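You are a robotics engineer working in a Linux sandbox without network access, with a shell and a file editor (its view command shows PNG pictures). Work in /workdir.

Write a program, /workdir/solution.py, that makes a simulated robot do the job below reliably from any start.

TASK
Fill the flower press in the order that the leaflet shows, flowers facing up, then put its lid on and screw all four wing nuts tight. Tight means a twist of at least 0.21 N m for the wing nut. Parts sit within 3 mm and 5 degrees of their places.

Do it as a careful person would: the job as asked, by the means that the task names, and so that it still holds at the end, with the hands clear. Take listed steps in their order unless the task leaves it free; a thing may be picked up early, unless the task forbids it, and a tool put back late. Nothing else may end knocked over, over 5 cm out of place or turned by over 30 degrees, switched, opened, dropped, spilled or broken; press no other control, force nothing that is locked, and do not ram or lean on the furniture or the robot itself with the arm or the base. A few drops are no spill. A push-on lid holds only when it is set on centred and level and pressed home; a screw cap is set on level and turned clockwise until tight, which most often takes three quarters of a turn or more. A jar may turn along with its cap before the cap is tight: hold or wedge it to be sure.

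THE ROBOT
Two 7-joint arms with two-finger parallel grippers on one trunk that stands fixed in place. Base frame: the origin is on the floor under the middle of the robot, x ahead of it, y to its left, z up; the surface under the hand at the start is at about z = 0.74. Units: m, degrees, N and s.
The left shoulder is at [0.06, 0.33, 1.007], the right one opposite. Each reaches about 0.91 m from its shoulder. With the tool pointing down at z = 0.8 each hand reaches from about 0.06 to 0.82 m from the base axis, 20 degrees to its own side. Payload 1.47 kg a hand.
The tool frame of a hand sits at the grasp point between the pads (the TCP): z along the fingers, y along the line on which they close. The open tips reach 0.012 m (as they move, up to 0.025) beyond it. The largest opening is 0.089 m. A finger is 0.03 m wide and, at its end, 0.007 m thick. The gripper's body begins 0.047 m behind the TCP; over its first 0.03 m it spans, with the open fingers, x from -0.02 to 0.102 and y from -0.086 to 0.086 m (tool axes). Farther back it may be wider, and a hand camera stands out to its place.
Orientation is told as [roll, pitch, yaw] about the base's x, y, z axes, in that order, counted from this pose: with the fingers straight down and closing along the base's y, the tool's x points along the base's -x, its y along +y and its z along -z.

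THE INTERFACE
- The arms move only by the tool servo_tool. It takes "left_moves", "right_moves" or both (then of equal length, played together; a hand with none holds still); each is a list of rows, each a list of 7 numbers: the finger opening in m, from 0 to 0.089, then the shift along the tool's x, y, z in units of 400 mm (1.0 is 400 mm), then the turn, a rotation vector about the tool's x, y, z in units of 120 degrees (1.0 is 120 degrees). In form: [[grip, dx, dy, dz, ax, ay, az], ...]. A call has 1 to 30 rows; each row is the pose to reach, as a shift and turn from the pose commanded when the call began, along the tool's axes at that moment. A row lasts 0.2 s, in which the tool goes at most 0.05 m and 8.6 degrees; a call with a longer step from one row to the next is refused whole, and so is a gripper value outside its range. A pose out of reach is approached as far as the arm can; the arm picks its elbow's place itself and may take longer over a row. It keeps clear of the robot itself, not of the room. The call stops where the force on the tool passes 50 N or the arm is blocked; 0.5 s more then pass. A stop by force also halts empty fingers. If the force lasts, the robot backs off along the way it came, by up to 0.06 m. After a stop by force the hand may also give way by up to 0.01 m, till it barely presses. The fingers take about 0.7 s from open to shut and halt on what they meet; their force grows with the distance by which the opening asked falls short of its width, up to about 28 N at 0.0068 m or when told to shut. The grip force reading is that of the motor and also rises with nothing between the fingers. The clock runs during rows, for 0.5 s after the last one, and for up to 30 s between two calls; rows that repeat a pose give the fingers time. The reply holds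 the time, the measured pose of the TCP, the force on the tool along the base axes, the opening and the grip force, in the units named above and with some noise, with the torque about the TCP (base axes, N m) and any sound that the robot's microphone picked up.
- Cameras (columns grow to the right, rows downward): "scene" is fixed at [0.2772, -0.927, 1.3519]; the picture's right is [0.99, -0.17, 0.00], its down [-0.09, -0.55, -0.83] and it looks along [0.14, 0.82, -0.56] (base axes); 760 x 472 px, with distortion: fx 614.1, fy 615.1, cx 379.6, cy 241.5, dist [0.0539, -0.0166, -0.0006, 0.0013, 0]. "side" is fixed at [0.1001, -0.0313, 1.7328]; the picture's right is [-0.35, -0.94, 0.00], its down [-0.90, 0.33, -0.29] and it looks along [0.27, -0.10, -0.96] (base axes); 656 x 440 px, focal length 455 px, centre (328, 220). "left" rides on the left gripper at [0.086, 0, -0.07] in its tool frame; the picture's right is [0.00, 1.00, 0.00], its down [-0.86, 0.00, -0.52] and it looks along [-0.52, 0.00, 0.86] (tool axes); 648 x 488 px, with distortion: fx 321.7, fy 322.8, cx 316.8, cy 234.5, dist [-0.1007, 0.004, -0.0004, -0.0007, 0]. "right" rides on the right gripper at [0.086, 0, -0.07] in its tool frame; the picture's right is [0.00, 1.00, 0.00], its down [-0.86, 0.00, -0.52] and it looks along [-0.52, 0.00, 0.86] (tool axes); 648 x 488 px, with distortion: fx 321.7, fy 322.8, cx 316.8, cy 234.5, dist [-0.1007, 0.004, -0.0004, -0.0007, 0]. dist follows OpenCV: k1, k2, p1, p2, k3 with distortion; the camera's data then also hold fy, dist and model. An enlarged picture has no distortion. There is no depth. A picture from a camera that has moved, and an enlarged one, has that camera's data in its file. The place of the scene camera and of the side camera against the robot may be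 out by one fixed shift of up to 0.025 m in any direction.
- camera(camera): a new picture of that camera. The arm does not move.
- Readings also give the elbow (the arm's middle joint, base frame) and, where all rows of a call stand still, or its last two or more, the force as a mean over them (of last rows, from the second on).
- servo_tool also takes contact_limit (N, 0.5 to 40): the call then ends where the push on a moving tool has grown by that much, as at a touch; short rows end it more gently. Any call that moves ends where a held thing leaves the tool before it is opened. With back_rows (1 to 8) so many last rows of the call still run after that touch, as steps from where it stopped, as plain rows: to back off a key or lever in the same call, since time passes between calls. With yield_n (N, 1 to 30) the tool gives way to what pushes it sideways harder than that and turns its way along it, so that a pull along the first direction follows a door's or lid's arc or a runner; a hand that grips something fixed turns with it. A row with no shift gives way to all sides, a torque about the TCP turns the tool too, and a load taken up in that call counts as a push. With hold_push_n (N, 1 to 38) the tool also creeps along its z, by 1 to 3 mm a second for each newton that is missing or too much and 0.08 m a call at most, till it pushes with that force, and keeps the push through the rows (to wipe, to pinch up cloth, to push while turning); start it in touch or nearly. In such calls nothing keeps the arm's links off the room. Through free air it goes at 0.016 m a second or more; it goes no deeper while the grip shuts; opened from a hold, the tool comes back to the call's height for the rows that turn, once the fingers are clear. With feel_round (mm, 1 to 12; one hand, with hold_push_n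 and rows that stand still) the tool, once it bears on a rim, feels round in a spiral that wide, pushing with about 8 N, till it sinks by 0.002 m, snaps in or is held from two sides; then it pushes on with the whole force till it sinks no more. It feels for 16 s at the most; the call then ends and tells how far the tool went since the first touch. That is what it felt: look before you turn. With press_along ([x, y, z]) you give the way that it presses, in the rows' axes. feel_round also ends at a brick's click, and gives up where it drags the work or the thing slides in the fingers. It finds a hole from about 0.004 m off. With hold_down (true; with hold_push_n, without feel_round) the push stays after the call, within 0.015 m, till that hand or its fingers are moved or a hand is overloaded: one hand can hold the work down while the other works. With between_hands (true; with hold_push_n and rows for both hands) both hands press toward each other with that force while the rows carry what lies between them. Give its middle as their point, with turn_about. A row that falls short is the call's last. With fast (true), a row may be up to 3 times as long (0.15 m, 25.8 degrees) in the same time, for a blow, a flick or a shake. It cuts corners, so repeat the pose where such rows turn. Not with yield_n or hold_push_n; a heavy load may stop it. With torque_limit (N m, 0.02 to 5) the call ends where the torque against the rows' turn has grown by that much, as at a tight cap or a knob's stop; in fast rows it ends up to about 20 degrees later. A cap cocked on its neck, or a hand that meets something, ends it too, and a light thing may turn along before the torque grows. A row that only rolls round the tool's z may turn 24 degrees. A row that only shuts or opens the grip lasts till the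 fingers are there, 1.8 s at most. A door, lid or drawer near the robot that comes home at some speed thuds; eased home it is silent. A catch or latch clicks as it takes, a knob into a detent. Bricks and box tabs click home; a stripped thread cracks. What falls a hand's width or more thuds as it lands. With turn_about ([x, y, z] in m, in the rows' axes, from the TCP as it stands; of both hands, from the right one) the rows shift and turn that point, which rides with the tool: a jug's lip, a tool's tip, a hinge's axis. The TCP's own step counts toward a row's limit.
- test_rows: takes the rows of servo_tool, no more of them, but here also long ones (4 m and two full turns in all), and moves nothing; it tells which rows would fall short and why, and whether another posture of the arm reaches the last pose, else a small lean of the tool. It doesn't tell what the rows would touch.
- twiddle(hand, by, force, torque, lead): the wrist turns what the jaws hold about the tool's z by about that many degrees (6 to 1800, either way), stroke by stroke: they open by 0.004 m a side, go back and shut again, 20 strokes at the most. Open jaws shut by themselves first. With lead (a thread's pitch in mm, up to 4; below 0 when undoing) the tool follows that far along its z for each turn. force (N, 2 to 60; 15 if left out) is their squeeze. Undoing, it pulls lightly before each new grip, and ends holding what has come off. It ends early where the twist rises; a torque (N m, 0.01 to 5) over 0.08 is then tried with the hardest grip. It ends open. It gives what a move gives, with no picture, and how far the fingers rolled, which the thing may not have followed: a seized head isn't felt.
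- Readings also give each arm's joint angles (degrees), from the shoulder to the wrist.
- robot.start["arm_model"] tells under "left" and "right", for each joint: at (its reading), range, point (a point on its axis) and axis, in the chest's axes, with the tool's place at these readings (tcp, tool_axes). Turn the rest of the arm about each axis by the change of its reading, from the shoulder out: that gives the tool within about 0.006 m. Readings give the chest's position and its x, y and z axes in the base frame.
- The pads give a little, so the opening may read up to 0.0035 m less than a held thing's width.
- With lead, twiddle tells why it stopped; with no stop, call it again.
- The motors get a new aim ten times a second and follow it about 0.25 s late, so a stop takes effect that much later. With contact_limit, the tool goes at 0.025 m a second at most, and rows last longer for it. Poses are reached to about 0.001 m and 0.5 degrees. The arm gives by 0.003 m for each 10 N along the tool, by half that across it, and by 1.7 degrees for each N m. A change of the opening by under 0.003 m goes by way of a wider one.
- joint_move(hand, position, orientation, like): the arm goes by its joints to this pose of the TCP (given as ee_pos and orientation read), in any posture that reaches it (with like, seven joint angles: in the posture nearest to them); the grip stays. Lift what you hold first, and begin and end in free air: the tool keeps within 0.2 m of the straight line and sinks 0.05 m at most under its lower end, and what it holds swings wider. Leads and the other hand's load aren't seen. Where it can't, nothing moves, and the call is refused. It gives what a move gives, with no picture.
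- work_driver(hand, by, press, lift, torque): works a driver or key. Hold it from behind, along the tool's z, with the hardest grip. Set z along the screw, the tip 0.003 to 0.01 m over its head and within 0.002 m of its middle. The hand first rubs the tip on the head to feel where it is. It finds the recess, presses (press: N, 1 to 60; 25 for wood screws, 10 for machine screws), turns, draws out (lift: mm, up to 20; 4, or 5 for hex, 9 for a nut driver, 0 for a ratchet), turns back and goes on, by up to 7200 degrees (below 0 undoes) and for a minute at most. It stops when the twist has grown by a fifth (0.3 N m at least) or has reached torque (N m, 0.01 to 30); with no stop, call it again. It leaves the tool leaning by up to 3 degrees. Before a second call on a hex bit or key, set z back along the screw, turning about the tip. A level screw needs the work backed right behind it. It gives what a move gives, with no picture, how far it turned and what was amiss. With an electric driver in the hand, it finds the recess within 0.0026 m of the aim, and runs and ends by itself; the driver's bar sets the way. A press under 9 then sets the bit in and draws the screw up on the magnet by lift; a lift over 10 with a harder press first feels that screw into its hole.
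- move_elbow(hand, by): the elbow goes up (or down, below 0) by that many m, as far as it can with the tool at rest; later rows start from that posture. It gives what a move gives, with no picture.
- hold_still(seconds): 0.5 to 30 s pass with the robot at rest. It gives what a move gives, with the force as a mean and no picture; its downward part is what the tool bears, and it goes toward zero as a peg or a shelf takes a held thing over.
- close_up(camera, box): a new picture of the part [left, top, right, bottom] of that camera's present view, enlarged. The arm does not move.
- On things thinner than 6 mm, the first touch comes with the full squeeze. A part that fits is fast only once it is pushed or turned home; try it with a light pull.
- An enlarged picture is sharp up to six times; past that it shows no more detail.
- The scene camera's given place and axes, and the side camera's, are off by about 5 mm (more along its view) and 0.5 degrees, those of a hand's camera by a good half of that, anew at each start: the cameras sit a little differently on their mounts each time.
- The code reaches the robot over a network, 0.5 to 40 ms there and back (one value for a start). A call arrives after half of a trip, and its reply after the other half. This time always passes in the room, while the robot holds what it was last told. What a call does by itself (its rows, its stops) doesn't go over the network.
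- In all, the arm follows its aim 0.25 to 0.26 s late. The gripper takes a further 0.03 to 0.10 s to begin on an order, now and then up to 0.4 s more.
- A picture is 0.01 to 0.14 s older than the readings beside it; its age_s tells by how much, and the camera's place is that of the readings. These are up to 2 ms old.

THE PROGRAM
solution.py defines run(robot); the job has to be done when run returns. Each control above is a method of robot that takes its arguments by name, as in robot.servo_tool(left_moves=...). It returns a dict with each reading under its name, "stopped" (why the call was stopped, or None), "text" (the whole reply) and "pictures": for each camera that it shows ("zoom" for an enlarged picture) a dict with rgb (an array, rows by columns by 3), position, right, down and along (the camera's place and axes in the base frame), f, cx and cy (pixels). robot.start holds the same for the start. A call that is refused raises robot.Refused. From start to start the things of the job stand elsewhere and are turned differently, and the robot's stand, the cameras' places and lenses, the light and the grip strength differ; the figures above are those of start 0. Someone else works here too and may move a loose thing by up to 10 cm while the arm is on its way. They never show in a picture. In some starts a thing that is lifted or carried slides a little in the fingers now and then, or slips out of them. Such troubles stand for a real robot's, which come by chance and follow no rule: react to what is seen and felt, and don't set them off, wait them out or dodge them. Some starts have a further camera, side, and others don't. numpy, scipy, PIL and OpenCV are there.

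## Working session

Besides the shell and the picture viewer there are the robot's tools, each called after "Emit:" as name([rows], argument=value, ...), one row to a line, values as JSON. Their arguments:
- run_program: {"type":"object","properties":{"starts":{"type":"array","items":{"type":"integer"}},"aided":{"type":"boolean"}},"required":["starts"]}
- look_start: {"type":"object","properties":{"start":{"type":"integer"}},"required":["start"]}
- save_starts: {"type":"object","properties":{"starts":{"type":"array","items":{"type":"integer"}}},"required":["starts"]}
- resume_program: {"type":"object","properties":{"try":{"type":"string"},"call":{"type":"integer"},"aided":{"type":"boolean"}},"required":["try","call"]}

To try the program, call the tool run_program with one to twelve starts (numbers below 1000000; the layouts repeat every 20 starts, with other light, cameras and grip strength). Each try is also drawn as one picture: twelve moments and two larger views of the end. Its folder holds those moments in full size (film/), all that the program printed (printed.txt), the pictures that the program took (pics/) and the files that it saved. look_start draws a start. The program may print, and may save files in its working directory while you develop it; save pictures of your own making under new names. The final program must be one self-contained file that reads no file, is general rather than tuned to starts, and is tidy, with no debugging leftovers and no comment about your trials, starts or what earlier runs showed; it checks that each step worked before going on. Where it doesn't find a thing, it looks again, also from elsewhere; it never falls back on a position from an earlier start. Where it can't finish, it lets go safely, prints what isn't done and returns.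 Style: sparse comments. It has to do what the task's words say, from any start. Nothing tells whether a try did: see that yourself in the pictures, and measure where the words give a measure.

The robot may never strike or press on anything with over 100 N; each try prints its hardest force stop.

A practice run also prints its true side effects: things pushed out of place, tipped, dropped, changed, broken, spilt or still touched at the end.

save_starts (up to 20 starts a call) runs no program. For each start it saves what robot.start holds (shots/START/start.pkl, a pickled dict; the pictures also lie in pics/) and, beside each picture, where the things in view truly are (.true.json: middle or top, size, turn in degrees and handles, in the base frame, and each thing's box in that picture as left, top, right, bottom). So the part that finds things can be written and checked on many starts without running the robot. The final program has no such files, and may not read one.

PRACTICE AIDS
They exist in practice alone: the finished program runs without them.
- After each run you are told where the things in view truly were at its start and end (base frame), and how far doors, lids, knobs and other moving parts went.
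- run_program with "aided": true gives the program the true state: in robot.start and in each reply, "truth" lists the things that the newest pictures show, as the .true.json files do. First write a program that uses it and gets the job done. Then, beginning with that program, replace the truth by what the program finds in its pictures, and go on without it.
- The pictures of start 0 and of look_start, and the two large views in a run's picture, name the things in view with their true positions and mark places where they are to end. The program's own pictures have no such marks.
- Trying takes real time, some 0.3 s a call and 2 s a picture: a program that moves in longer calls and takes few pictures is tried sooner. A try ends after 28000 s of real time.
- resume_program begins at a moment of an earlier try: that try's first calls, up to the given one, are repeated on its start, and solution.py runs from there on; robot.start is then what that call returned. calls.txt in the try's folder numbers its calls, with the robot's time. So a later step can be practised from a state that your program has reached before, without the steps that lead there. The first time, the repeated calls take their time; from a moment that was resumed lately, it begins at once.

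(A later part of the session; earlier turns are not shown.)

```bash
cd /workdir && sed -n 1,480p src/c_job.py
```

```text
@functools.cache
def hand_points(opening):
    """Points on the outside of a gripper, in its tool frame."""
    w = opening / 2
    profile = [(w, TIP), (w + FINGER, TIP), (w + 0.0135, 0.0145), (w + 0.018, -0.01), (0.053 + 0.75 * w, -0.039),
               (0.052, -0.06)]
    points = [(x, side * y, z) for a, b in zip(profile, profile[1:]) for y, z in np.linspace(a, b, 5)
              for x in np.linspace(-0.015, 0.015, 7) for side in (1, -1)]
    boxes = [((-0.02, -0.052, -0.06), (0.02, 0.052, -0.039)), ((-0.042, -0.052, -0.14), (0.042, 0.052, -0.06)),
             ((-0.063, -0.035, -0.13), (0, 0.035, -0.09)), ((0, -0.03, -0.11), (0.112, 0.03, -0.07)),
             ((-0.05, -0.055, -WRIST), (0.05, 0.055, -0.14))]
    for box in boxes:
        points += itertools.product(*(np.linspace(a, b, int((b - a) / 0.012) + 2) for a, b in zip(*box)))
    return np.array(points)


class Relief:
    """How high things stand round the press, on a grid of 1 mm in the frame of its base."""

    def __init__(self):
        x, y = np.mgrid[-350:401, -650:651] / 1000
        self.height = np.maximum(x - 0.16, 0) * 1.38 - PLATE - BOARD
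        self.height[(abs(x + 0.01) < 0.153) & (abs(y) < 0.403)] = -PLATE

    @staticmethod
    def cells(points):
        return tuple(np.clip(np.round(points[:, :2] * 1000) + (350, 650), 0, (750, 1300)).astype(int).T)

    def add(self, points):
        np.maximum.at(self.height, self.cells(points), points[:, 2])

    def block(self, top, half_x, half_y):
        self.add(top @ np.mgrid[-half_x:half_x:0.0006, -half_y:half_y:0.0006, :1].reshape(3, -1).T)

    def strew(self, points, height):
        """Add what is seen at these points, where nothing is known to stand."""
        seen = np.zeros(self.height.shape, bool)
        seen[self.cells(points)] = True
        seen = ndimage.maximum_filter(seen & (ndimage.maximum_filter(self.height, 9) <= -PLATE), 5)
        self.height[seen] = height

    def under(self, points):
        return self.height[self.cells(points)]


def pinched(tool, thing, axis):
    """The pose of a thing in the hand, once the fingers have centred it and turned this axis of it to theirs."""
    held = tool.inverse() @ thing
    across = held.R @ axis
    return Pose(held.p * (1, 0, 1), swing(across, np.sign(across[1]) * Y) @ held.R)


def pinched_nut(tool, nut):
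    return pinched(tool, nut, np.eye(3)[np.abs(tool.R[:, 1] @ nut.R).argmax()])


def on_wing_tips(nut):
    """Whether a nut rests on its hub and both wing tips; one that lies on its hub alone rolls when pinched."""
    return 108 < tilt(nut) < 140 and abs(nut.R[2, 0]) < 0.2


def lowest(nut):
    return (nut @ np.concatenate(NUT))[:, 2].min()


def away_from(spots, point):
    return [spot for spot in spots if np.hypot(*(spot - point)[:2]) > 0.03]


def edge_grip(side, slant, along=0.0):
    """A tool pose on the left or right edge of a sheet, in the sheet's frame."""
    R = rot(Z, -side * slant) @ np.array([X, side * Z, -side * Y]).T
    return Pose(vec(along, side * (SHEET_HALF - 0.012), 0) - TIP * R[:, 2], R)


def scoop(edge, depth, slant, dip, roll, gap):
    """A tool pose whose lower pad is this far below an edge (x outward) and reaches this far past it."""
    R = rot(Z, slant) @ rot(Y, -dip) @ np.array([-roll * Y, roll * Z, -X]).T
    contact = vec(0.015 * abs(np.sin(np.radians(slant))), 0, 0)
    return edge @ Pose(contact - R @ vec(0, -roll * gap, TIP - depth), R)


def leaning(tool, toward, degrees):
    """A tool pose tipped about its finger tips, so that the wrist moves this way."""
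    R = rot(np.cross(Z, toward), degrees) @ tool.R
    return Pose(tool @ (TIP * Z) - TIP * R[:, 2], R)


def rolling(start, degrees, opening, rate):
    """Steps that turn a hand clockwise, following the thread."""
    return [(start.slid(0, 0, turn, PITCH * max(turn, 0) / 360), opening)
            for turn in np.linspace(0, degrees, int(np.ceil(abs(degrees) / rate)) + 1)[1:]]


class Job:
    def __init__(self, robot):
        self.robot = robot
        self.arms = self.right, self.left = Arm(robot, "right"), Arm(robot, "left")
        self.driver = None
        self.stack, self.fetcher, self.patterns = 0.0, {}, {}
        self.kind, self.thickness, self.sheet_out = None, 0.0, False
        self.spots, self.tried = [], []
        self.survey_offsets = itertools.cycle((0.02, 0.1, -0.04))
        self.wings, self.turned, self.twists = {}, dict.fromkeys(CORNERS, 0.0), dict.fromkeys(CORNERS, 0.0)
        # These are kept in the frame of the press's base.
        self.holders, self.standing, self.lid, self.clutter, self.relief = [], [], None, np.zeros((0, 3)), None

    @property
    def base(self):
        return self.driver.base

    def other(self, arm):
        return self.left if arm is self.right else self.right

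    def nearest(self, point):
        return min(self.arms, key=lambda arm: np.linalg.norm(point - arm.shoulder))

    def use(self, arm):
        self.other(arm).park()
        return arm

    def let_go(self):
        """Set down what the hands hold, and lift them clear."""
        self.wings, self.spots = {}, []
        for arm in self.arms:
            with contextlib.suppress(self.robot.Refused):
                holding = arm.opening == 0 and arm.width > 0.001
                if holding:
                    arm.touch(0.3, 3, 0.005)
                if holding or arm.aim.p[2] < 0.88:
                    arm.grip(min(arm.width + 0.015, OPEN))
                    arm.attempt(arm.aim.slid(0, 0, z=-0.025), step=0.006, contact_limit=6)
                    arm.attempt(arm.aim + max(0.92 - arm.aim.p[2], 0.05) * Z, step=0.02)

    def retry(self, step, *arguments, tries=3):
        for left in reversed(range(tries)):
            try:
                return step(*arguments)
            except (Trouble, self.robot.Refused):
                if not left:
                    raise
                self.let_go()

    def find_press(self):
        for arm in self.arms:
            arm.wake()
        for arm, x, y in (self.right, 0.33, -0.15), (self.right, 0.45, -0.05), (self.left, 0.38, 0.15):
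            view = self.use(arm).look(vec(x + 0.17, y, TABLE), vec(x, y, 1.19), roll=30)
            score, base = find_base(view, Pose((0.52, -0.05, TABLE + BOARD + PLATE)), (0.25, 0.4, 45))
            if score > 0.3:
                self.driver = self.nearest(base.p)
                self.driver.base = base
                return
        raise Trouble("the press was not found")

    def gauge(self, arm):
        """Calibrate a hand's camera on the base of the press, whose height is found by touch."""
        self.use(arm)
        centre, s = self.base.p, arm.side
        eyes = (-0.17, 0.03 * s, 0.27), (-0.02, 0.12 * s, 0.29), (0, 0, 0.26), (-0.03, -0.08 * s, 0.34)
        views = [arm.look(centre, centre + eye, 0.1, roll) for eye, roll in zip(eyes, (30, 110, 190, 260))]
        base = calibrate(views, self.base, 5)[1]
        above = Pose(base @ vec(-0.03, 0.03 * s, TIP + 0.008), down(180))
        if arm.reaches(above + 0.05 * Z):
            arm.travel(above, 0.9, opening=0)
            if not arm.touch(0.018):
                raise Trouble("the base of the press was not felt")
            base.p[2] = arm.pose.p[2] - TIP
            arm.move(arm.aim + 0.1 * Z)
        else:
            base.p[2] = centre[2]
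        arm.correction, arm.base = calibrate(views, base, 0.2)
        arm.balance = colour_balance(views, arm.base)

    def read_order(self):
        arm, centre = self.use(self.right), self.base.p
        for eye in (-0.08, 0, 0.36), (-0.05, -0.08, 0.32), (-0.14, 0.06, 0.4):
            order = read_leaflet(arm.look(centre + (0.29, 0, 0.12), centre + eye, roll=30), arm.base)
            if order:
                return [kind for flower in order for kind in ("card", flower)]
        raise Trouble("the leaflet could not be read")

    def overhead(self, arm):
        """A picture of the press from straight above, by which its place is brought up to date."""
        view = self.use(arm).look(arm.base.p, arm.base.p + 0.27 * Z, 0.11)
        for guess in arm.base, find_base(view, arm.base, (0.05, 0.05, 10))[1]:
            base, agreed = locate(view, guess, BOLT_TIPS, 0.008, 2.5, 0.0005)
            shift = arm.base.inverse() @ base
            if agreed > min(0.45 + 40 * np.linalg.norm(shift.p), 0.65):
                for each in self.arms:
                    each.base = each.base.slid(*shift.p[:2], shift.yaw)
                break
        return view

    def map_out(self):
        """Note how high things stand; wood or brass that is not accounted for counts as a nut."""
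        self.relief = relief = Relief()
        relief.block(Pose(self.stack * Z), 0.0685, 0.0685)
        for corner in CORNERS:
            bolt = vec(*np.multiply(corner, BOLT_AT), BOLT_HEIGHT + 0.002)
            relief.block(Pose(bolt * (1.12, 1.12, 0)), 0.0165, 0.0165)
            relief.block(Pose(bolt), 0.005, 0.005)
            if corner in self.wings:
                relief.block(Pose(bolt + 0.012 * Z, rot(Z, self.wings[corner] - self.base.yaw)), 0.017, 0.009)
        for spot in self.holders:
            relief.block(Pose(spot + 0.004 * Z), 0.011, 0.025)
        for spot in self.standing:
            relief.block(Pose(spot + 0.113 * Z), 0.007, 0.063)
        if self.lid:
            relief.block(self.lid + 0.001 * Z, 0.0685, 0.0685)
            relief.block(self.lid + 0.017 * Z, 0.011, 0.057)
        relief.strew(self.clutter, 0.008)

    def clears(self, arm, tool, opening):
        points = arm.base.inverse() @ tool @ hand_points(opening)
        return (points[:, 2] > self.relief.under(points)).all()

    def fits(self, arm, tool, opening):
        """Whether the hand reaches this pose from above without touching anything."""
        return self.clears(arm, tool, opening) and arm.reaches(tool) and arm.reaches(tool + 0.05 * Z)

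    def untried(self, tool):
        return not any(np.allclose(tool.R, other.R, atol=0.1) and np.allclose(tool.p, other.p, atol=0.005)
                       for other in self.tried)

    def rub(self, arm, first, last, opening):
        """Set the finger tips down on a thing, and take it along from one pose of the hand to another."""
        self.use(arm).travel(first + 0.035 * Z, 0.93, opening=opening)
        arm.touch(0.05, 2, 0.003)
        shift, turn = (last.p - first.p) * (1, 1, 0), wrap(last.yaw - first.yaw)
        arm.press(3, [(Pose(arm.aim.p + k * shift, rot(Z, k * turn) @ arm.aim.R), opening)
                      for k in np.linspace(-0.1, 1.05, 30).clip(0, 1)])
        arm.move(arm.aim + 0.1 * Z)

    def find_plates(self, first, shape, edge, wanted):
        """Plates that lie anywhere round the press, as (arm, pose of the plate's top, close views of it)."""
        for arm, y in (first, 0.25), (first, 0), (self.other(first), 0.25):
            area = self.use(arm).base.slid(0, y * arm.side, z=-PLATE)
            views = [arm.look(area.p, area @ vec(*eye)) for eye in ((-0.02, 0, 0.42), (-0.14, 0, 0.41))]
            for agreed, rough in hunt(views, shape, edge, area, (0.2, 0.18), 50000):
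                if agreed > 0.5 and wanted(arm.base.inverse() @ rough, {kind_of(view, rough) for view in views}):
                    eyes = (0, 0, 0.3), (-0.15, 0.08 * arm.side, 0.26), (-0.08, -0.15 * arm.side, 0.26)
                    near = [arm.look(rough.p, rough.p + eye, radius) for eye, radius in zip(eyes, (0.16, 0.11, 0.11))]
                    agreed, plate = hunt(near, shape, edge, Pose((*rough.p[:2], area.p[2])), 0.02, 10000, rough)[0]
                    if agreed > 0.7 and wanted(arm.base.inverse() @ plate, {kind_of(view, plate) for view in near}):
                        yield arm, plate, near

    # The sheets

    def see_sheets(self, arm, kinds, count):
        """The poses of the sheets of these kinds that stand on this arm's side."""
        area, sheets = self.use(arm).base.slid(0, 0.26 * arm.side, z=-PLATE), []
        for eye in (-0.22, 0, 0.37), (-0.17, 0.06 * arm.side, 0.37), (-0.26, -0.04 * arm.side, 0.35):
            view = arm.look(area @ vec(-0.04, 0, 0.06), area @ vec(*eye), 0.19, roll=45)
            for kind, sheet in find_sheets(view, area, (0.16, 0.15, 0)):
                self.fetcher[kind], spot = arm, (arm.base.inverse() @ sheet.p) * (1, 1, 0)
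                self.patterns.setdefault(kind, print_of(view, sheet))
                self.holders, self.standing = (away_from(spots, spot) + [spot] for spots in (self.holders, self.standing))
                if kind in kinds:
                    sheets = [other for other in sheets if np.linalg.norm(other.p - sheet.p) > 0.03] + [sheet]
            if len(sheets) >= count:
                break
        return sheets

    def take_stock(self, order):
        self.lid = self.find_lid()
        for arm in self.arms:
            self.see_sheets(arm, order, 3)
        for kind in set(order) - set(self.fetcher):
            raise Trouble(f"no {kind} is seen in a holder")

    def tilted_place(self, arm):
        """The line on which a sheet's far edge is set down, and the sheet's pose as it gets there."""
        hinge = arm.base.slid(0, -arm.side * (SHEET_HALF - 0.0025), z=self.stack)
        return hinge, hinge @ Pose(R=rot(X, 25 * arm.side)) @ Pose((0, arm.side * SHEET_HALF, self.thickness / 2))

    def sheet_grip(self, arm, sheet):
        """A tool pose at the outer edge of a standing sheet, such that the press is in reach too."""
        place = self.tilted_place(arm)[1]
        ways = [(22, 0), (26, 0), (26, -0.01), (30, -0.01), (30, -0.02), (34, -0.02)]
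        if arm.base.p[1] * arm.side <= 0:
            ways = [(8, 0), (14, 0), (14, -0.01)] + ways
        return sheet @ min((edge_grip(arm.side, *way) for way in ways),
                           key=lambda grip: max(REACH, arm.stretch(sheet @ grip), arm.stretch(place @ grip)))

    def pluck_sheet(self, arm, sheet):
        """Pinch a standing sheet and lift it; its pose in the hand."""
        grasp = self.sheet_grip(arm, sheet)
        arm.fly(arm.within_reach(Pose(grasp.p * (1, 1, 0) + HIGH * Z, grasp.R)), (-35, 20, 10, 115, 50, 100, -142))
        arm.move(Pose(grasp.p * (1, 1, 0) + (sheet.p[2] + 0.085) * Z, grasp.R), opening=0.026)
        arm.move(grasp, step=0.005, rest=1, contact_limit=6)
        self.sheet_out = True
        arm.grip(0)
        arm.check_grip(0.0005, 0.005)
        held = pinched(arm.pose, sheet, Z)
        self.standing = away_from(self.standing, arm.base.inverse() @ sheet.p)
        arm.move(arm.aim + 0.065 * Z, step=0.01)
        return held

    def scoops(self, top):
        """Ways to get a finger under a loose sheet, as (merit, arm, its pose in the hand, edge, two tool poses)."""
        places = [(turn, along) for turn in range(0, 360, 90) for along in (0, 0.02, -0.02)]
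        places += [(turn, 0) for turn in range(45, 360, 90)]
        for (turn, along), slant, roll, arm in itertools.product(places, (0, 15, -15, 30, -30), (1, -1), self.arms):
            local = Pose(R=rot(Z, turn)).slid((SHEET_HALF + FLAT) / 2 ** 0.5 if turn % 90 else SHEET_HALF, along)
            edge = (arm.base @ top @ local).slid(0, 0, z=-self.thickness)
            for depth, dip in itertools.product((0.012, 0.008, 0.005, 0.0035), (0, 12, 22, 30, 37, 44)):
                tool = scoop(edge, depth, slant, dip, roll, 0.012 if dip else 0.009)
                outside = tool + (depth + 0.006) * edge.R[:, 0]
                if all(self.fits(arm, pose + -0.0005 * Z, 0.024) for pose in (tool, outside)):
                    if self.untried(tool):
                        held = scoop(local, depth, slant, 0, roll, 0).inverse()
                        yield depth / (1 + abs(slant) / 30), arm, held, edge, outside, tool
                    break

    def scoop_sheet(self, top, turns):
        """Pinch a loose sheet by a raised edge and lift it; the arm, and the sheet's pose in the hand."""
        self.map_out()
        ways = list(self.scoops(top))
        if not ways:
            self.draw_to_edge(top)
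            raise Trouble("a loose sheet has no edge that a finger gets under")
        _, arm, held, edge, outside, tool = max(
            ways, key=lambda way: way[0] * (1.6 if self.layable(*way[1:3], turns) else 1))
        self.tried.append(tool)
        self.use(arm).park()
        arm.travel(outside + 0.03 * Z, 0.98, opening=0.024)
        arm.move(outside + 0.003 * Z, step=0.005, contact_limit=4)
        arm.settle(outside, 0.0008, 3, step=0.003)
        for lift in 0, 0.001, 0.002:
            if arm.attempt(tool + lift * Z, step=0.002, rest=1, contact_limit=4):
                break
        arm.grip(0)
        arm.check_grip(0.0005, 0.019)
        # The sheet swings up about its far edge until it lies flat between the pads.
        span, normal = 2 * SHEET_HALF * edge.R[:, 0], edge.R[:, 2]
        arm.move(arm.aim + (swing(normal, tool.R @ held.R[:, 2]) @ span - span), step=0.006)
        arm.move(arm.within_reach(arm.aim + (HIGH - arm.aim.p[2]) * Z), step=0.03)
        arm.check_grip(0.0005, 0.005)
        return arm, held

    def drag(self, start, goal):
        """Move a lying sheet with two finger tips on its margins; the poses are in the base's frame."""
        self.map_out()
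        for arm, turn in itertools.product((self.driver, self.other(self.driver)), (0, 180, 90, 270)):
            first, last = (arm.base @ Pose(pose.p + TIP * Z, down(pose.yaw + turn)) for pose in (start, goal))
            if all(self.fits(arm, pose + 0.015 * Z, OPEN) for pose in (first, last)):
                return self.rub(arm, first, last, OPEN)

    def draw_to_edge(self, top):
        """Drag a sheet to where it juts out over the board's edge."""
        def cost(goal):
            swept = np.concatenate([SHEET[:, 0] @ goal.R.T + p for p in np.linspace(top.p, goal.p, 12)])
            return np.linalg.norm(goal.p - top.p) + 5 * np.mean(self.relief.under(swept) > -PLATE)

        x, y, _ = top.p
        spots = (0.115, y), (-0.135, y), (x, 0.375 * np.sign(y)), (0, 0.375 * np.sign(y)), (0.08, 0.375 * np.sign(y))
        goals = [Pose((*spot, self.thickness - PLATE), rot(Z, top.yaw - wrap(top.yaw, 90))) for spot in spots]
        for goal in sorted(goals, key=cost):
            if self.untried(goal) and any(self.scoops(goal)):
                self.tried.append(goal)
                self.drag(top, goal)
                return

    def hover(self, arm):
        return self.tilted_place(arm)[1] + vec(0, 0.007 * arm.side, 0.057 - self.stack / 2)

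    def carry_sheet(self, arm, held):
        """Take a sheet to above the press, and tip it face up on the first part of the way."""
        start, hover = (arm.aim @ held).p, self.hover(arm)
        ways = [Pose(start + (hover.p - start) * (0.2, share, 1) + 0.015 * X, hover.R) for share in (0.35, 0.5, 0.7)]
        ways = [tool for tool in (way @ held.inverse() for way in ways) if arm.stretch(tool) < REACH]
        arm.move(*ways[:1], step=0.01, contact_limit=4)
        arm.move(hover @ held.inverse())

    def upright(self, view, sheet):
        """The pose of a sheet, turned so that its flower points as it did in the holder."""
        fits = [(print_of(view, sheet @ turn) * self.patterns[self.kind]).sum() for turn in TURNS]
        return sheet if self.kind == "card" else sheet @ TURNS[np.argmax(np.add(fits, (0.1, 0, 0, 0)))]

    def see_in_hand(self, arm, held):
        watcher = self.other(arm)
        frame = watcher.base @ arm.base.inverse() @ arm.pose
        face = (frame @ held).slid(0, 0, z=self.thickness / 2)
        for eye in (-0.05, -0.14 * arm.side, 0.25), (-0.12, -0.1 * arm.side, 0.24), (0.03, -0.15 * arm.side, 0.24):
            view = watcher.look(face.p, face.p + eye, 0.12, roll=60)
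            for spread in (0.02, 0.014, 14), (0.07, 0.04, 45):
                seen, agreed = locate(view, scan(view, face, SHEET, spread, 0.002, any_edge)[0][1], SHEET, 0.003, 3)
                if agreed > 0.65:
                    return frame.inverse() @ self.upright(view, seen).slid(0, 0, z=-self.thickness / 2)
        raise Trouble("the sheet is not seen in the hand")

    def layable(self, arm, held, turns):
        """The first of these turns of a held sheet in which this arm can lay it, as its pose in the hand."""
        for turn in turns:
            grip = (held @ turn).inverse()
            along, across, _ = grip @ (TIP * Z)
            tool = self.tilted_place(arm)[1] @ grip
            if (abs(along) < 0.026 and 0.036 < arm.side * across < 0.0545 and grip.R[0, 0] > 0.75
                    and arm.stretch(tool) < REACH + 0.01 and self.clears(arm, tool, self.thickness)):
                return held @ turn
        return None

    def meeting(self, giver, held):
        """Where a held sheet is offered, face up, and the grip by which the other hand takes it."""
        taker, hold = self.other(giver), held.inverse()
        slants = sorted((0, 14, 22, 28), key=lambda slant: not self.layable(
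            taker, edge_grip(taker.side, slant).inverse(), TURNS[:1]))
        for turn in (0, 90, -90, 180):
            grip = Pose(R=rot(Z, turn * taker.side)) @ edge_grip(taker.side, slants[0])
            sheet = Pose((0.45, 0, 0.97), rot(Z, 90 - heading(giver.side * (grip.R - hold.R)[:, 2])))
            if np.linalg.norm(grip.p - hold.p) > 0.095 and (sheet @ hold).R[0, 2] > -0.5:
                return sheet, grip
        raise Trouble("a sheet cannot be handed over")

    def hand_over(self, giver, held):
        """Pass a sheet to the other hand, which takes it by the middle of an edge; its pose in that hand."""
        taker = self.other(giver)
        taker.park()
        offer = self.meeting(giver, held)[0] @ held.inverse()
        giver.fly(offer + 0.08 * Z, (-10, 0, 10, 100, 80, 90, 0))
        giver.move(offer, rest=1)
        held = self.see_in_hand(giver, held)
        sheet, grip = self.meeting(giver, held)
        giver.move(sheet @ held.inverse(), rest=1)
        sheet = taker.base @ giver.base.inverse() @ giver.pose @ held
        taker.move((sheet @ grip).slid(0, 0, z=-0.07) + 0.13 * Z, (sheet @ grip).slid(0, 0, z=-0.04), opening=0.026)
        taker.move(sheet @ grip, step=0.005, rest=1, contact_limit=6)
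        taker.grip(0)
        taker.check_grip(0.0005, 0.005)
        giver.grip(0.026)
        giver.move(giver.aim.slid(0, 0, z=-0.06), step=0.015)
        giver.park()
        return pinched(taker.pose, sheet, Z)

    def put_in(self, arm, held, turns):
        """Lay a held sheet in the press, passing it from hand to hand until the grip allows that; the arm that did."""
        self.clutter = self.clutter[:0]
        self.map_out()
        for rounds in range(9):
            ready = self.layable(arm, held, turns if rounds < 5 else turns + TURNS)
            if not ready:
                arm, held = self.other(arm), self.hand_over(arm, held)
                continue
            hover = self.hover(arm) @ ready.inverse()
            arm.travel(hover, arm.aim.p[2])
            held = self.see_in_hand(arm, ready)
            if self.layable(arm, held, TURNS[:1]) and self.lay_sheet(arm, held):
                return arm
        raise Trouble("a sheet does not go into the press")

    def lay_sheet(self, arm, held):
        """Set the sheet's far edge down between the bolts, then lower the near edge on one finger."""
        s = arm.side
        hinge, tilted = self.tilted_place(arm)
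        clear = s * 0.007 * Y
        tool = tilted @ held.inverse()
        arm.move(tool + clear + 0.04 * Z)
        if not arm.attempt(tool + clear + 0.005 * Z, step=0.005, contact_limit=4):
            arm.check_grip(0.0005, 0.005)
            return False
        arm.move(tool + 0.003 * Z, step=0.003)
        arm.move(tool, step=0.002)
        self.lower_edge(arm, hinge)
        arm.move(arm.aim + s * 0.01 * Y, step=0.002)
        arm.move(arm.aim + vec(0, s * 0.01, 0.03), step=0.015)
        arm.move(arm.aim + 0.12 * Z)
        return True

    def lower_edge(self, arm, hinge):
        s, start = arm.side, arm.aim.R
        pointing = hinge.R @ rot(X, 50 * s) @ (-s * Y)
        turn = turn_of(start.T @ np.array([hinge.R[:, 0], np.cross(pointing, hinge.R[:, 0]), pointing]).T)
        last = np.degrees(max(0.0097 - self.stack, 0.0037) / (2 * SHEET_HALF))
        lower, steps = -np.sign(start[2, 1]), []
        along, reach, _ = rot(X, -25 * s) @ (hinge.inverse() @ (arm.aim @ (TIP * Z)))
        overlap = 2 * SHEET_HALF - s * reach
        for k in np.linspace(0, 1, 13)[1:]:
```

```bash
cd /workdir && sed -n 480,951p src/c_job.py
```

```text
        for k in np.linspace(0, 1, 13)[1:]:
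            R = start @ rot(turn, min(1, 1.5 * k) * np.linalg.norm(turn))
            edge = hinge @ (rot(X, s * (25 + (last - 25) * k)) @ vec(along, 2 * s * SHEET_HALF, 0))
            opening = self.thickness + (0.018 - self.thickness) * min(1, 2 * k)
            tip = edge + unit(R[:, 2] * (0, 1, 1)) * (overlap + (0.003 - overlap) * k)
            steps.append((Pose(tip - R @ vec(0, lower * opening / 2, TIP), R), opening))
        arm.play(steps)

    def square_up(self):
        """Nudge the stack to and fro by its edges with two fingers abreast, which turns its sheets straight."""
        self.map_out()
        for arm, turn in itertools.product((self.driver, self.other(self.driver)), (90, 270, 0, 180)):
            middle = arm.base @ Pose((0, 0, TIP + 0.0016), down(turn))
            if all(self.fits(arm, middle.slid(x, 0), 0.06) for x in (0.0848, -0.0848)):
                for x in 0.0725, -0.0725, 0.0725, -0.075:
                    beside = middle.slid(0.083 * np.sign(x), 0)
                    self.use(arm).travel(beside + 0.02 * Z, middle.p[2] + 0.04, opening=0.06)
                    arm.move(beside, step=0.005, contact_limit=4)
                    arm.attempt(middle.slid(x, 0), step=0.001, rest=1, contact_limit=2)
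                    arm.move(beside, beside + 0.04 * Z, step=0.01)
                return

    def see_top(self, arm, square):
        """Check that the sheet lies on top of the stack, and square the stack up if asked to or if need be."""
        place = Pose((self.stack + self.thickness) * Z)
        for degrees in 0 if square else 2, 2, 3, 4.8:
            view = self.overhead(arm)
            sheet, agreed = locate(view, arm.base @ place, SHEET, 0.006, 10, 0.0005)
            if agreed < 0.72 or kind_of(view, sheet) != self.kind:
                raise Trouble(f"the {self.kind} does not lie face up in the press")
            off = arm.base.inverse() @ sheet
            if np.hypot(*off.p[:2]) < 0.0028 and abs(off.yaw) < degrees:
                return
            self.clutter = arm.base.inverse() @ warm_points(view, arm.base + -0.003 * Z, (0.12, 0.12))
            self.square_up()
        raise Trouble(f"the {self.kind} lies off its place")

    def retrieve_sheet(self, turns):
        """Pick up a sheet that has got loose; the arm and its pose in the hand, or None if none lies about."""
        def loose(top, faces):
            astray = tilt(top) > 4 or np.linalg.norm(top.p - (self.stack + self.thickness) * Z) > 0.0045
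            return astray and tilt(top) < 80 and (self.kind in faces or faces == {None})

        edge = card_edge if self.kind == "card" else white_edge
        for arm, top, views in self.find_plates(self.fetcher[self.kind], SHEET, edge, loose):
            ground = Pose((*top.p[:2], arm.base.p[2] - 0.003))
            self.clutter = arm.base.inverse() @ clutter_round(views[0], top, ground)
            face = Pose() if any(kind_of(view, top) for view in views) else OVER
            top = arm.base.inverse() @ self.upright(views[0], top)
            arm, held = self.scoop_sheet(top, [face @ turn for turn in turns])
            return arm, held @ face
        return None

    def place_sheet(self, count, last):
        arm = self.fetcher[self.kind]
        turns = TURNS + [OVER @ turn for turn in TURNS] if self.kind == "card" else TURNS[:1]
        standing = self.see_sheets(arm, [self.kind], count)
        if len(standing) >= (count if self.sheet_out else 1):
            taken = arm, self.pluck_sheet(arm, max(standing, key=lambda sheet: sheet.p[0]))
            self.carry_sheet(*taken)
        else:
            taken = self.retrieve_sheet(turns)
        self.see_top(self.other(self.put_in(*taken, turns)) if taken else arm, last)

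    def add_sheet(self, kinds):
        """Lay the first of the sheets that are left."""
        self.kind, self.thickness = kinds[0], CARD if kinds[0] == "card" else BLOTTER
        self.sheet_out, self.tried = False, []
        self.retry(self.place_sheet, kinds.count(self.kind), len(kinds) == 1, tries=10)
        self.stack += self.thickness

    # The lid

    def find_lid(self):
        def loose(top, faces):
            return np.linalg.norm(top.p) > 0.012 and "wood" in faces

        for arm, top, views in self.find_plates(self.left, RIM, brown_edge, loose):
            return arm.base.inverse() @ along_bar(views, top)
        raise Trouble("the lid was not found")

    def lid_plan(self, lid):
        """An arm, and a pose of its hand on the lid that reaches both the lid and the press."""
        for lean, arm, flip in itertools.product((0, 8, -8, 15, -15, 22, -22), self.arms, (90, -90)):
            grip = leaning(Pose((0, 0, TIP + 0.003 + 0.015 * np.sin(np.radians(abs(lean)))), down(flip)), Y, lean)
            for place in (arm.base.slid(0, 0, turn, self.stack + PLATE) for turn in (0, 180)):
                if arm.reaches((lid + 0.05 * Z) @ grip) and arm.reaches((place + 0.04 * Z) @ grip):
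                    return arm, grip, place
        raise Trouble("the lid is out of reach")

    def take_lid(self):
        rough, self.lid = self.lid or self.find_lid(), None
        arm = self.use(self.lid_plan(self.base @ rough)[0])
        lid = arm.base @ rough
        if tilt(rough) < 3 and abs(rough.p[2]) < 0.004:
            level = Pose((*lid.p[:2], arm.base.p[2]), rot(Z, lid.yaw))
            lid, agreed = locate(arm.look(level.p, level.p + 0.27 * Z, 0.11), level, RIM, 0.012, 8, 0.0015, wood_edge)
            if agreed < 0.5:
                raise Trouble("the lid is no longer where it was")
        arm, grip, place = self.lid_plan(lid)
        self.use(arm).travel((lid + 0.035 * lid.R[:, 2]) @ grip, 0.93, opening=0.045)
        arm.move(lid @ grip, step=0.005, rest=1, contact_limit=6)
        arm.grip(0)
        arm.check_grip(0.013, 0.02)
        held = pinched(arm.pose, lid, X)
        arm.move(arm.aim + 0.03 * Z, step=0.006)
        return arm, held, place

    def lower_lid(self, arm, held, place):
        for doubt, offset in (0.0025, 0), (0, 0), (0, 0.002), (0, -0.002):
            above = (place + 0.035 * Z) @ held.inverse()
            arm.travel(above, above.p[2] + 0.01, rest=2)
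            seen, agreed = follow_slide(arm.picture(), arm.pose, held, HELD_LID)
            if agreed > 0.35 and np.linalg.norm(seen.p - held.p) > doubt:
                held = seen
                arm.move((place + 0.035 * Z) @ held.inverse())
            arm.settle(place.slid(0, offset, z=BOLT_HEIGHT - self.stack + 0.003) @ held.inverse())
            arm.touch(BOLT_HEIGHT - self.stack + 0.006, 5, 0.002)
            if (arm.pose @ held).p[2] > place.p[2] + 0.003:
                arm.press(10, [(arm.aim, 0)] * 15)
            arm.check_grip(0.013, 0.02)
            if (arm.pose @ held).p[2] < place.p[2] + 0.003:
                return
        raise Trouble("the lid does not go over the bolts")

    def lid_is_on(self):
        view, top = self.overhead(self.driver), self.driver.base.slid(0, 0, z=self.stack + PLATE)
        return locate(view, top, RIM, 0.002, 1, 0.0005, wood_edge)[1] > 0.7

    def add_lid(self):
        if not self.lid_is_on():
            arm, held, place = self.take_lid()
            self.lower_lid(arm, held, place)
            arm.grip(0.045)
            arm.move(arm.aim + 0.08 * Z)
            if not self.lid_is_on():
                raise Trouble("the lid does not lie level on the press")
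        self.lid = Pose((self.stack + PLATE) * Z)

    # The nuts

    def survey(self, back):
        """Note where nuts may be, those on the press first, and all else that stands on the board."""
        found, clutter = [], []
        for arm, y in (self.left, 0.28), (self.driver, 0), (self.right, -0.28):
            area, half = arm.base.slid(-0.025, y, z=-0.003), (0.172, 0.18)
            view = self.use(arm).look(area.p, area @ vec(-back, 0, 0.4))
            warm = arm.base.inverse() @ warm_points(view, area, half)
            clutter.append(warm[(np.abs(warm).max(1) > 0.08) & (warm[:, 0] > -0.185)])
            for brass in distant_brass, deep_brass:
                for score, spot in brass_spots(view, area, half, brass):
                    ray = view.camera.p - spot
                    on_lid = spot + ray * (self.stack + PLATE + 0.01) / ray[2]
                    if np.abs(arm.base.inverse() @ on_lid).max() < PLATE_HALF:
                        spot = on_lid
                    local = arm.base.inverse() @ spot
                    on_wood = np.abs(local).max() < 0.082 or (np.abs(self.holders - local) < (0.013, 0.028, 1)).all(1).any()
                    found.append((on_wood and brass is distant_brass, -score - on_wood, spot))
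        plain, doubtful, self.clutter = [], [], np.concatenate(clutter)
        for in_doubt, _, spot in sorted(found, key=lambda entry: entry[:2]):
            known = plain + doubtful + [self.bolt(corner) for corner in self.wings]
            if all(np.linalg.norm((spot - other)[:2]) > 0.018 for other in known):
                (doubtful if in_doubt else plain).append(spot)
        self.spots = plain or doubtful[:2]

    def see_nut(self, arm, spot):
        """The pose of the nut near this spot, or None."""
        above = self.use(arm).look(spot, spot + 0.26 * Z, 0.04)
        roomy = unit((arm.shoulder + vec(0.42, -0.08 * arm.side, 0) - spot) * (1, 1, 0))
        sides = [rot(Z, turn) @ roomy for turn in (0, 60, -60)]
        sides.sort(key=lambda side: np.abs(self.base.inverse() @ (spot + 0.035 * side))[:2].max() < PLATE_HALF)
        fits = []
        for side in sides[:2]:
            views = [above, arm.look(spot, spot + 0.22 * Z + 0.14 * side, 0.035)]
            fits += [fit_nut(views, spot, brass) for brass in (any_brass, deep_brass)]
            nut, match = max(fits, key=lambda fit: fit[1])
            if not 0.4 < match < 0.65:
                break
        if match < 0.6 or any(np.linalg.norm(nut.p - self.bolt(corner)) < 0.008 for corner in self.wings):
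            return None
        if tilt(nut) < 6:
            nut = Pose(nut @ NUT_MIDDLE - NUT_MIDDLE, rot(Z, nut.yaw))
        grounds = arm.base.p[2] + vec(-PLATE - BOARD, -PLATE, self.stack + PLATE)
        gap = min(grounds - lowest(nut), key=abs)
        return nut + gap * (abs(gap) < 0.003) * Z

    def free_spots(self, near):
        grid = np.mgrid[-0.13:0.1:0.02, -0.36:0.37:0.02, -PLATE:0].reshape(3, -1).T
        around = np.array([(x, y, 0) for radius in (0.012, 0.025, 0.04) for x, y in circle(0, 0, radius, 24)])
        spots = [self.base @ spot for spot in grid if self.relief.under(spot + around).max() <= -PLATE]
        return sorted((spot for spot in spots if 0.36 < np.hypot(*(spot - self.driver.shoulder)[:2]) < 0.62),
                      key=lambda spot: np.linalg.norm(spot - near) + 3 * max(0, self.base.p[0] - 0.07 - spot[0]))

    def driver_grips(self, nut):
        """Grips that bring a nut on: (tool pose, opening, attitude to put it down in, or None if it is ready)."""
        if tilt(nut) < 45:
            for off, flip in itertools.product((0, 10, -10), (0, 180)):
                yield nut @ Pose((0, 0, TIP + 0.0098), down(flip + off)), 0.011, None
            return
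        # A lying nut is pinched across its wing tips with the corners of the fingers, and tipped up in the air.
        level = Pose(nut @ WING_TIPS, rot(Z, heading(nut.R[:, 2])))
        wings = level.R[:, 0]
        handy = -0.3 < wings @ unit((self.driver.shoulder - nut.p) * (1, 1, 0)) < 0.5 and (nut.p + 0.22 * wings)[0] > 0.32
        if handy and on_wing_tips(nut):
            R = rot(Y, 55) @ DOWN
            attitude = rot(level.R[:, 1], -86) @ nut.R
            yield level @ Pose(-R @ vec(-0.013, 0, TIP - 0.002), R), 0.038, attitude

    def moving_grips(self, arm, nut):
        """Grips that only serve to take a nut to a better place."""
        if tilt(nut) > 160:
            for shift, turn in itertools.product((0, 0.011, -0.011), (0, 180, 25, -25, 155, -155)):
                yield nut @ Pose(R=rot(Z, turn)).slid(shift, 0, z=0.004 - TIP), 0.02, rot(nut.R[:, 0], 35) @ nut.R
        elif tilt(nut) > 45:
            level = Pose(nut @ WING_TIPS, rot(Z, heading(nut.R[:, 2])))
            if on_wing_tips(nut):
                for lean, shift, flip in itertools.product((0, 15, 25), (0, 0.01, -0.01), (0, 180)):
                    tool = level @ Pose((shift, 0, TIP - 0.0025), down(flip))
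                    yield leaning(tool, level.R[:, 0] * np.sign(-shift or 1), lean), 0.038, nut.R
            attitude = rot(level.R[:, 1], 120 - tilt(nut)) @ nut.R
            foot = Pose((*(nut @ HUB_MIDDLE)[:2], lowest(nut)), level.R)
            for shift, flip in itertools.product((0, 0.011, -0.011), (90, -90)):
                yield foot @ Pose((0.0005, shift, TIP + 0.0087), down(flip)), 0.016, attitude
        else:
            leans = [(arm.shoulder - nut.p, lean) for lean in (0, 4, 8, 14, 20, 26)]
            leans += [(nut.p - self.base.p, lean) for lean in (10, 20)]
            for off, shift, lean, flip in itertools.product((0, 10, -10, 30, -30), (0, 0.012, -0.012), leans, (0, 180)):
                tool = nut @ Pose(R=down(flip + off)) @ Pose((shift, 0, -TIP - 0.0108))
                yield leaning(tool, *lean), 0.011 if abs(off) < 20 else 0.023, rot(Z, nut.yaw)

    def place_for(self, arm, held, opening, attitude, near):
        """Where to put a held nut down so that the driving hand can go on with it."""
        shape = np.concatenate([*NUT, held.inverse() @ hand_points(opening)]) @ attitude.T
        for spot, turn in itertools.product(self.free_spots(near), (0, 30, -30, 60, -60, 90, -90, 135, -135, 180)):
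            place = Pose(spot - shape[:, 2].min() * Z, rot(Z, turn) @ attitude)
            lying = Pose(place.p, rot(Z, heading(place.R[:, 2]) + 90) @ rot(X, 120))
            settled = lying if tilt(place) > 60 else Pose(spot, rot(Z, place.yaw))
            if (self.fits(arm, place @ held.inverse() + 0.001 * Z, opening)
                    and any(self.fits(self.driver, tool + 0.001 * Z, width) for tool, width, _ in self.driver_grips(settled))):
                return place
        return None

    def nut_plan(self, nut, seer):
        """An arm, its pose and opening at the nut, and where it puts the nut down (None: on a bolt)."""
        middle = nut @ NUT_MIDDLE
        self.clutter = self.clutter[np.hypot(*(self.clutter - seer.base.inverse() @ middle).T[:2]) > 0.022]
        self.map_out()
        ways = [(seer, self.driver_grips(nut))] * (seer is self.driver)
        ways += [(arm, self.moving_grips(arm, nut)) for arm in (seer, self.other(seer))]
        for arm, grips in ways:
            for tool, opening, attitude in grips:
                if self.untried(tool) and self.fits(arm, tool + 0.0005 * Z, opening):
                    if attitude is None:
                        return arm, tool, opening, None
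                    place = self.place_for(arm, pinched_nut(tool, nut), opening, attitude, middle)
                    if place:
                        return arm, tool, opening, place
        self.draw_clear(seer, nut)
        raise Trouble("a nut lies where no hand can take it")

    def draw_clear(self, arm, nut):
        """Drag a nut toward open ground, under the tips of the closed fingers."""
        def crowding(goal):
            around = [goal + (*step, 0) for radius in (0.01, 0.02, 0.03) for step in circle(0, 0, radius, 24)]
            passed = np.concatenate([body + k * (goal - middle) for k in (0.1, 0.3, 0.6, 1)])
            return sum(np.mean(self.relief.under(np.array(points)) > body[:, 2].min() + 0.002) for points in (around, passed))

        local = arm.base.inverse() @ nut
        body, middle = local @ np.concatenate(NUT), local @ NUT_MIDDLE
        goals = [middle + (*step, 0) for radius in (0.03, 0.015) for step in circle(0, 0, radius, 16)]
        goals = sorted((goal for goal in goals if goal[0] > min(middle[0], -0.183) - 0.001), key=crowding)
        shifts = sorted(np.mgrid[-20:21:5, -10:11:5].reshape(2, -1).T / 1000, key=lambda shift: np.hypot(*shift * (1, 3)))
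        for goal, shift, turn in itertools.product(goals[:10], shifts, (0, 180, 90, -90, 45, -45, 135, -135)):
            tips = Pose(local @ HUB_MIDDLE * (1, 1, 0), down(local.yaw + turn)).slid(*shift)
            covered = body[(np.abs(tips.inverse() @ body) < (0.0135, 0.0055, 1)).all(1)]
            first = arm.base @ tips + (covered[:, 2].max(initial=-1) + TIP) * Z
            last = first + arm.base.R @ (goal - middle)
            if self.untried(first) and all(self.fits(arm, pose + -0.001 * Z, 0) for pose in (first, last)):
                self.tried.append(first)
                self.rub(arm, first, last, 0)
                return

    def pick_nut(self, arm, tool, opening, nut):
        self.tried.append(tool)
        self.use(arm).travel(tool + 0.02 * Z, 0.9, opening=opening)
        arm.move(tool + 0.003 * Z, step=0.005, contact_limit=6)
        arm.settle(tool, 0.0008, 3, step=0.003, contact_limit=8)
        if on_wing_tips(nut) and opening > 0.03:
            arm.touch(0.002, 1.5)
        arm.grip(0)
        arm.check_grip(max(opening - 0.025, 0.001), opening - 0.005)
        held = pinched_nut(arm.pose, nut)
        arm.move(arm.aim + 0.005 * Z, step=0.002)
        arm.wait(0.5)
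        if arm.force[2] < -2:
            raise Trouble("a nut does not come away")
        self.tried = []
        arm.move(arm.aim + 0.018 * Z, step=0.009)
        return held

    def headroom(self, arm, held, goal):
        """The height at which a hand with a nut passes over all that stands on its way to a pose."""
        body = np.concatenate([hand_points(arm.width), held @ np.concatenate(NUT)])
        heights = []
        for pose in arm.way([goal], 0.005):
            points = arm.base.inverse() @ pose @ body
            heights.append(pose.p[2] + (self.relief.under(points) - points[:, 2]).max())
        return max(heights) + 0.02

    def put_nut(self, arm, held, place, opening):
        above = place @ held.inverse() + 0.008 * Z
        arm.travel(above, self.headroom(arm, held, above))
        arm.touch(0.012, 2)
        arm.grip(opening)
        arm.move(arm.aim + 0.03 * Z, step=0.008)
        self.spots.insert(0, place @ NUT_MIDDLE)

    def take_nut(self):
        """Bring a nut upright into the driving hand, by way of a free spot if need be; its pose in the hand and before."""
        if not self.spots:
            self.survey(next(self.survey_offsets))
        for _ in range(8):
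            if not self.spots:
                break
            spot = self.spots.pop(0)
            seer = self.driver if self.driver.reaches(Pose(spot + 0.08 * Z, down(180))) else self.nearest(spot)
            nut = self.see_nut(seer, spot)
            if nut is None:
                continue
            arm, tool, opening, place = self.nut_plan(nut, seer)
            held = self.pick_nut(arm, tool, opening, nut)
            if place is None:
                return held, nut
            self.put_nut(arm, held, place, opening)
        raise Trouble("no further nut could be taken")

    def bolt(self, corner):
        return self.driver.base @ vec(*np.multiply(corner, BOLT_AT), BOLT_HEIGHT)

    def see_bolts(self):
        """Note from above which bolts bear a nut, and how its wings stand."""
        view = self.overhead(self.driver)
        seen = {corner: nut_on_bolt(view, self.driver.base, corner) for corner in CORNERS}
        self.wings = {corner: yaw for corner, yaw in seen.items() if yaw is not None}

    def start_nut(self, held, bolt):
        """Set the held nut on a bolt and turn it; whether the thread has taken it."""
        arm = self.driver
        R = down(heading(bolt - arm.shoulder) + 180 * arm.side + 135)
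        above = Pose(bolt + 0.005 * Z - R @ held.p, R)
        arm.travel(above + 0.008 * Z, 0.85)
        arm.settle(above, 0.0006, step=0.004, contact_limit=6)
        if arm.touch(0.013):
            arm.press(4)
            first = arm.pose.p[2]
            arm.press(4, rolling(arm.aim, 260, 0, 14), torque_limit=0.15)
            if first - arm.pose.p[2] > 0.0004:
                return True
        # A nut that has caught the thread makes a light pull feel the weight of the press.
        low = arm.aim
        arm.move(low + 0.004 * Z, step=0.001)
        arm.wait(1.5)
        caught = arm.force[2] < -1.3
        if caught:
            arm.move(low, step=0.001)
        return caught

    def seat_nut(self, corner):
        self.see_bolts()
        if corner not in self.wings:
            held, origin = self.take_nut()
            self.turned[corner] = 0.0
            if self.start_nut(held, self.bolt(corner)):
                self.leave()
            else:
                self.put_nut(self.driver, held, origin, 0.011)
            self.see_bolts()
        if corner not in self.wings:
            raise Trouble("a nut does not take the thread")

    def nut_grip(self, corner):
        height = TIP + 0.009 - PITCH * self.turned[corner] / 360
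        return Pose(self.bolt(corner) + height * Z, down(self.wings[corner]))

    def visit(self, corner):
        """Bring the open fingers down beside the wings of a nut on its bolt."""
        arm = self.use(self.driver)
        if corner not in self.wings:
            self.see_bolts()
        if corner not in self.wings:
            raise Trouble("a nut is no longer seen on its bolt")
        grip = min((self.nut_grip(corner).slid(0, 0, turn) for turn in (0, 180)),
                   key=lambda grip: abs(arm.twist(grip) - arm.twist(arm.aim, arm.last_joint)) + 360 * (not arm.reaches(grip)))
        arm.travel(grip + 0.008 * Z, grip.p[2] + 0.035, opening=0.03)
        arm.move(grip, step=0.004, contact_limit=6)

    def leave(self):
        self.driver.grip(0.03)
        self.driver.move(self.driver.aim + 0.035 * Z)

    def stroke(self, corner, degrees, opening, torque, rate):
        """Turn a nut by this much at most, with a new grip if the wrist needs one."""
        arm = self.driver
        grip, wound = Pose(self.nut_grip(corner).p, arm.aim.R), -arm.side * arm.last_joint
        steps = [(grip, arm.opening)]
        if wound > 0 and wound + degrees > 110:
            steps = [(arm.aim, 0.048), (grip, 0.048)] + rolling(grip, -180, 0.048, 22.5)
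            grip, wound = steps[-1][0], wound - 180
        steps += [(grip, opening)] * (steps[-1][1] != opening) + rolling(grip, min(degrees, 115 - wound), opening, rate)
        arm.play(steps + steps[-1:], torque_limit=torque)
        self.turned[corner] += (grip.yaw - arm.pose.yaw + 20) % 360 - 20
        self.wings[corner] = arm.pose.yaw
        arm.check_grip(0.001, 0.012)

    def run_down(self, corner, total):
        """Spin a nut down until it has turned this far in all, or bears; a loose grip does not drag the press."""
        self.visit(corner)
        stops = 0
        while self.turned[corner] < total - 10 and stops < 2:
            self.stroke(corner, min(total - self.turned[corner], 180), SLOT, 0.15, RATE)
            stops = stops + 1 if self.driver.stopped else 0
        self.leave()

    def add_nut(self, corner):
        self.retry(self.seat_nut, corner, tries=10)
        self.retry(self.run_down, corner, 1440)

    def firm_up(self, corner):
        """Turn a nut on in small steps until it resists twice running; whether it did so at once."""
        self.visit(corner)
        twists = []
        while len(twists) < 6 and not (len(twists) > 1 and min(twists[-2:]) > TORQUE):
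            self.stroke(corner, 5 if self.twists[corner] > 0.18 else 12, 0, 0.7, 8)
            self.twists[corner] = 1.0 if self.driver.stopped else self.driver.moment[2]
            twists.append(self.twists[corner])
        self.leave()
        return min(twists) > TORQUE

    def tighten(self):
        """Tighten crosswise, a little at a time so that the lid stays level, until a round finds all nuts tight."""
        self.see_bolts()
        for total, corner in itertools.product((1640, 1750), CORNERS):
            self.retry(self.run_down, corner, total)
        for _ in range(15):
            if all([self.retry(self.firm_up, corner) for corner in CORNERS]):
                return
        raise Trouble("the nuts do not get tight")

    def do(self):
        self.retry(self.find_press)
        for arm in self.driver, self.other(self.driver):
            self.retry(self.gauge, arm)
        order = self.retry(self.read_order)
        self.retry(self.take_stock, order)
        for k in range(len(order)):
            self.add_sheet(order[k:])
        self.retry(self.add_lid, tries=6)
        for corner in CORNERS:
            self.retry(self.add_nut, corner, tries=2)
        self.tighten()


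def run(robot):
    job = Job(robot)
    try:
        job.do()
    except (Trouble, robot.Refused) as trouble:
        print("Not done:", trouble)
        job.let_go()
    with contextlib.suppress(Trouble, robot.Refused):
        for arm in job.arms:
            arm.park()
```

```bash
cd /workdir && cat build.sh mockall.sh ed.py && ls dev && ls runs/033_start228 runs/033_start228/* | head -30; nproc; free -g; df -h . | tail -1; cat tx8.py
```

```text
#!/bin/bash
cd /workdir
if [ "$1" = final ]; then cat src/a_core.py src/b_vision.py src/c_job.py > solution.py
else cat src/a_core.py src/b_vision.py src/c_job.py dev/hooks.py dev/opts.py ${1:+dev/$1.py} dev/spy.py > solution.py; fi
python3 -m pyflakes solution.py 2>/dev/null | head; python3 -c "import ast;ast.parse(open('solution.py').read())"
for k in ${@:-$(seq 0 19)}; do python3 mock.py $k > /tmp/o.txt 2>&1; echo "== $k $(cat /tmp/o.txt | tail -2 | cut -c1-200) puts $(grep -c ' put_nut (' /tmp/mock/log.txt) trouble $(grep -c TROUBLE /tmp/mock/log.txt) $(tail -1 /tmp/mock/log.txt)"; cp /tmp/mock/log.txt /tmp/mock/log$k.txt; done
def sub(path, old, new):
    s=open(path).read(); assert s.count(old)==1,(path,old,s.count(old)); open(path,'w').write(s.replace(old,new))
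def cut(path, a, b, new):
    s=open(path).read(); i=s.index(a); j=s.index(b,i) if b else len(s); open(path,'w').write(s[:i]+new+s[j:])
A,B,C='/workdir/src/a_core.py','/workdir/src/b_vision.py','/workdir/src/c_job.py'
d1.py
drop.py
drop2.py
drop3.py
drop4.py
e1.py
e2.py
e3.py
e4.py
e5.py
e6.py
e7.py
fake.py
hooks.py
kin.py
lib0.py
lib1.py
model0.py
opts.py
r1.py
r2.py
skew.py
spy.py
stress.py
why.py
runs/033_start228/calls.txt
runs/033_start228/film.png
runs/033_start228/log.txt
runs/033_start228/meta.pkl
runs/033_start228/printed.txt
runs/033_start228/solution.py

runs/033_start228:
calls.txt
film.png
log.txt
meta.pkl
printed.txt
solution.py
2
               total        used        free      shared  buff/cache   available
Mem:               3           0           3           0           0           3
Swap:              0           0           0
/dev/vda        252G  1.9G   80G   3% /
from tv import *
r='/workdir/runs/033_start228'; M=[m for m in load(r) if m['tag']=='see_sheets' and 157<m['n']<185]
P=[]
for m in M:
    v=view(r,m); area=basep(r,m['cam']).slid(0,0.26,z=-PLATE); shape=STANDING@SHEET; im=v.rgb.copy()
    print(m['n'])
    for score,rough in scan(v,area,shape,(0.16,0.15,0),0.003,any_edge,6)[:3]:
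        foot,agreed=locate(v,rough,shape[shape[:,0,2]>0.035],0.004,4); s=foot@STANDING
        face,_=v.flat(s,(0.05,0.05),0.002); g=np.nan_to_num(face[8:-8,8:-8,1])+1
        print('  %.2f %.2f'%(score,agreed),kind_of(v,s),s.p*1000,'%.1f'%foot.yaw,'tex %.3f'%np.median(np.abs(g/cv2.GaussianBlur(g,(0,0),4)-1)),'warm %.2f'%warmth(np.nanmedian(face,(0,1))))
        if score>.5: draw(v,foot@shape,im=im)
    P.append(im)
sheet(P,'v/a.png',4,0.62)
```

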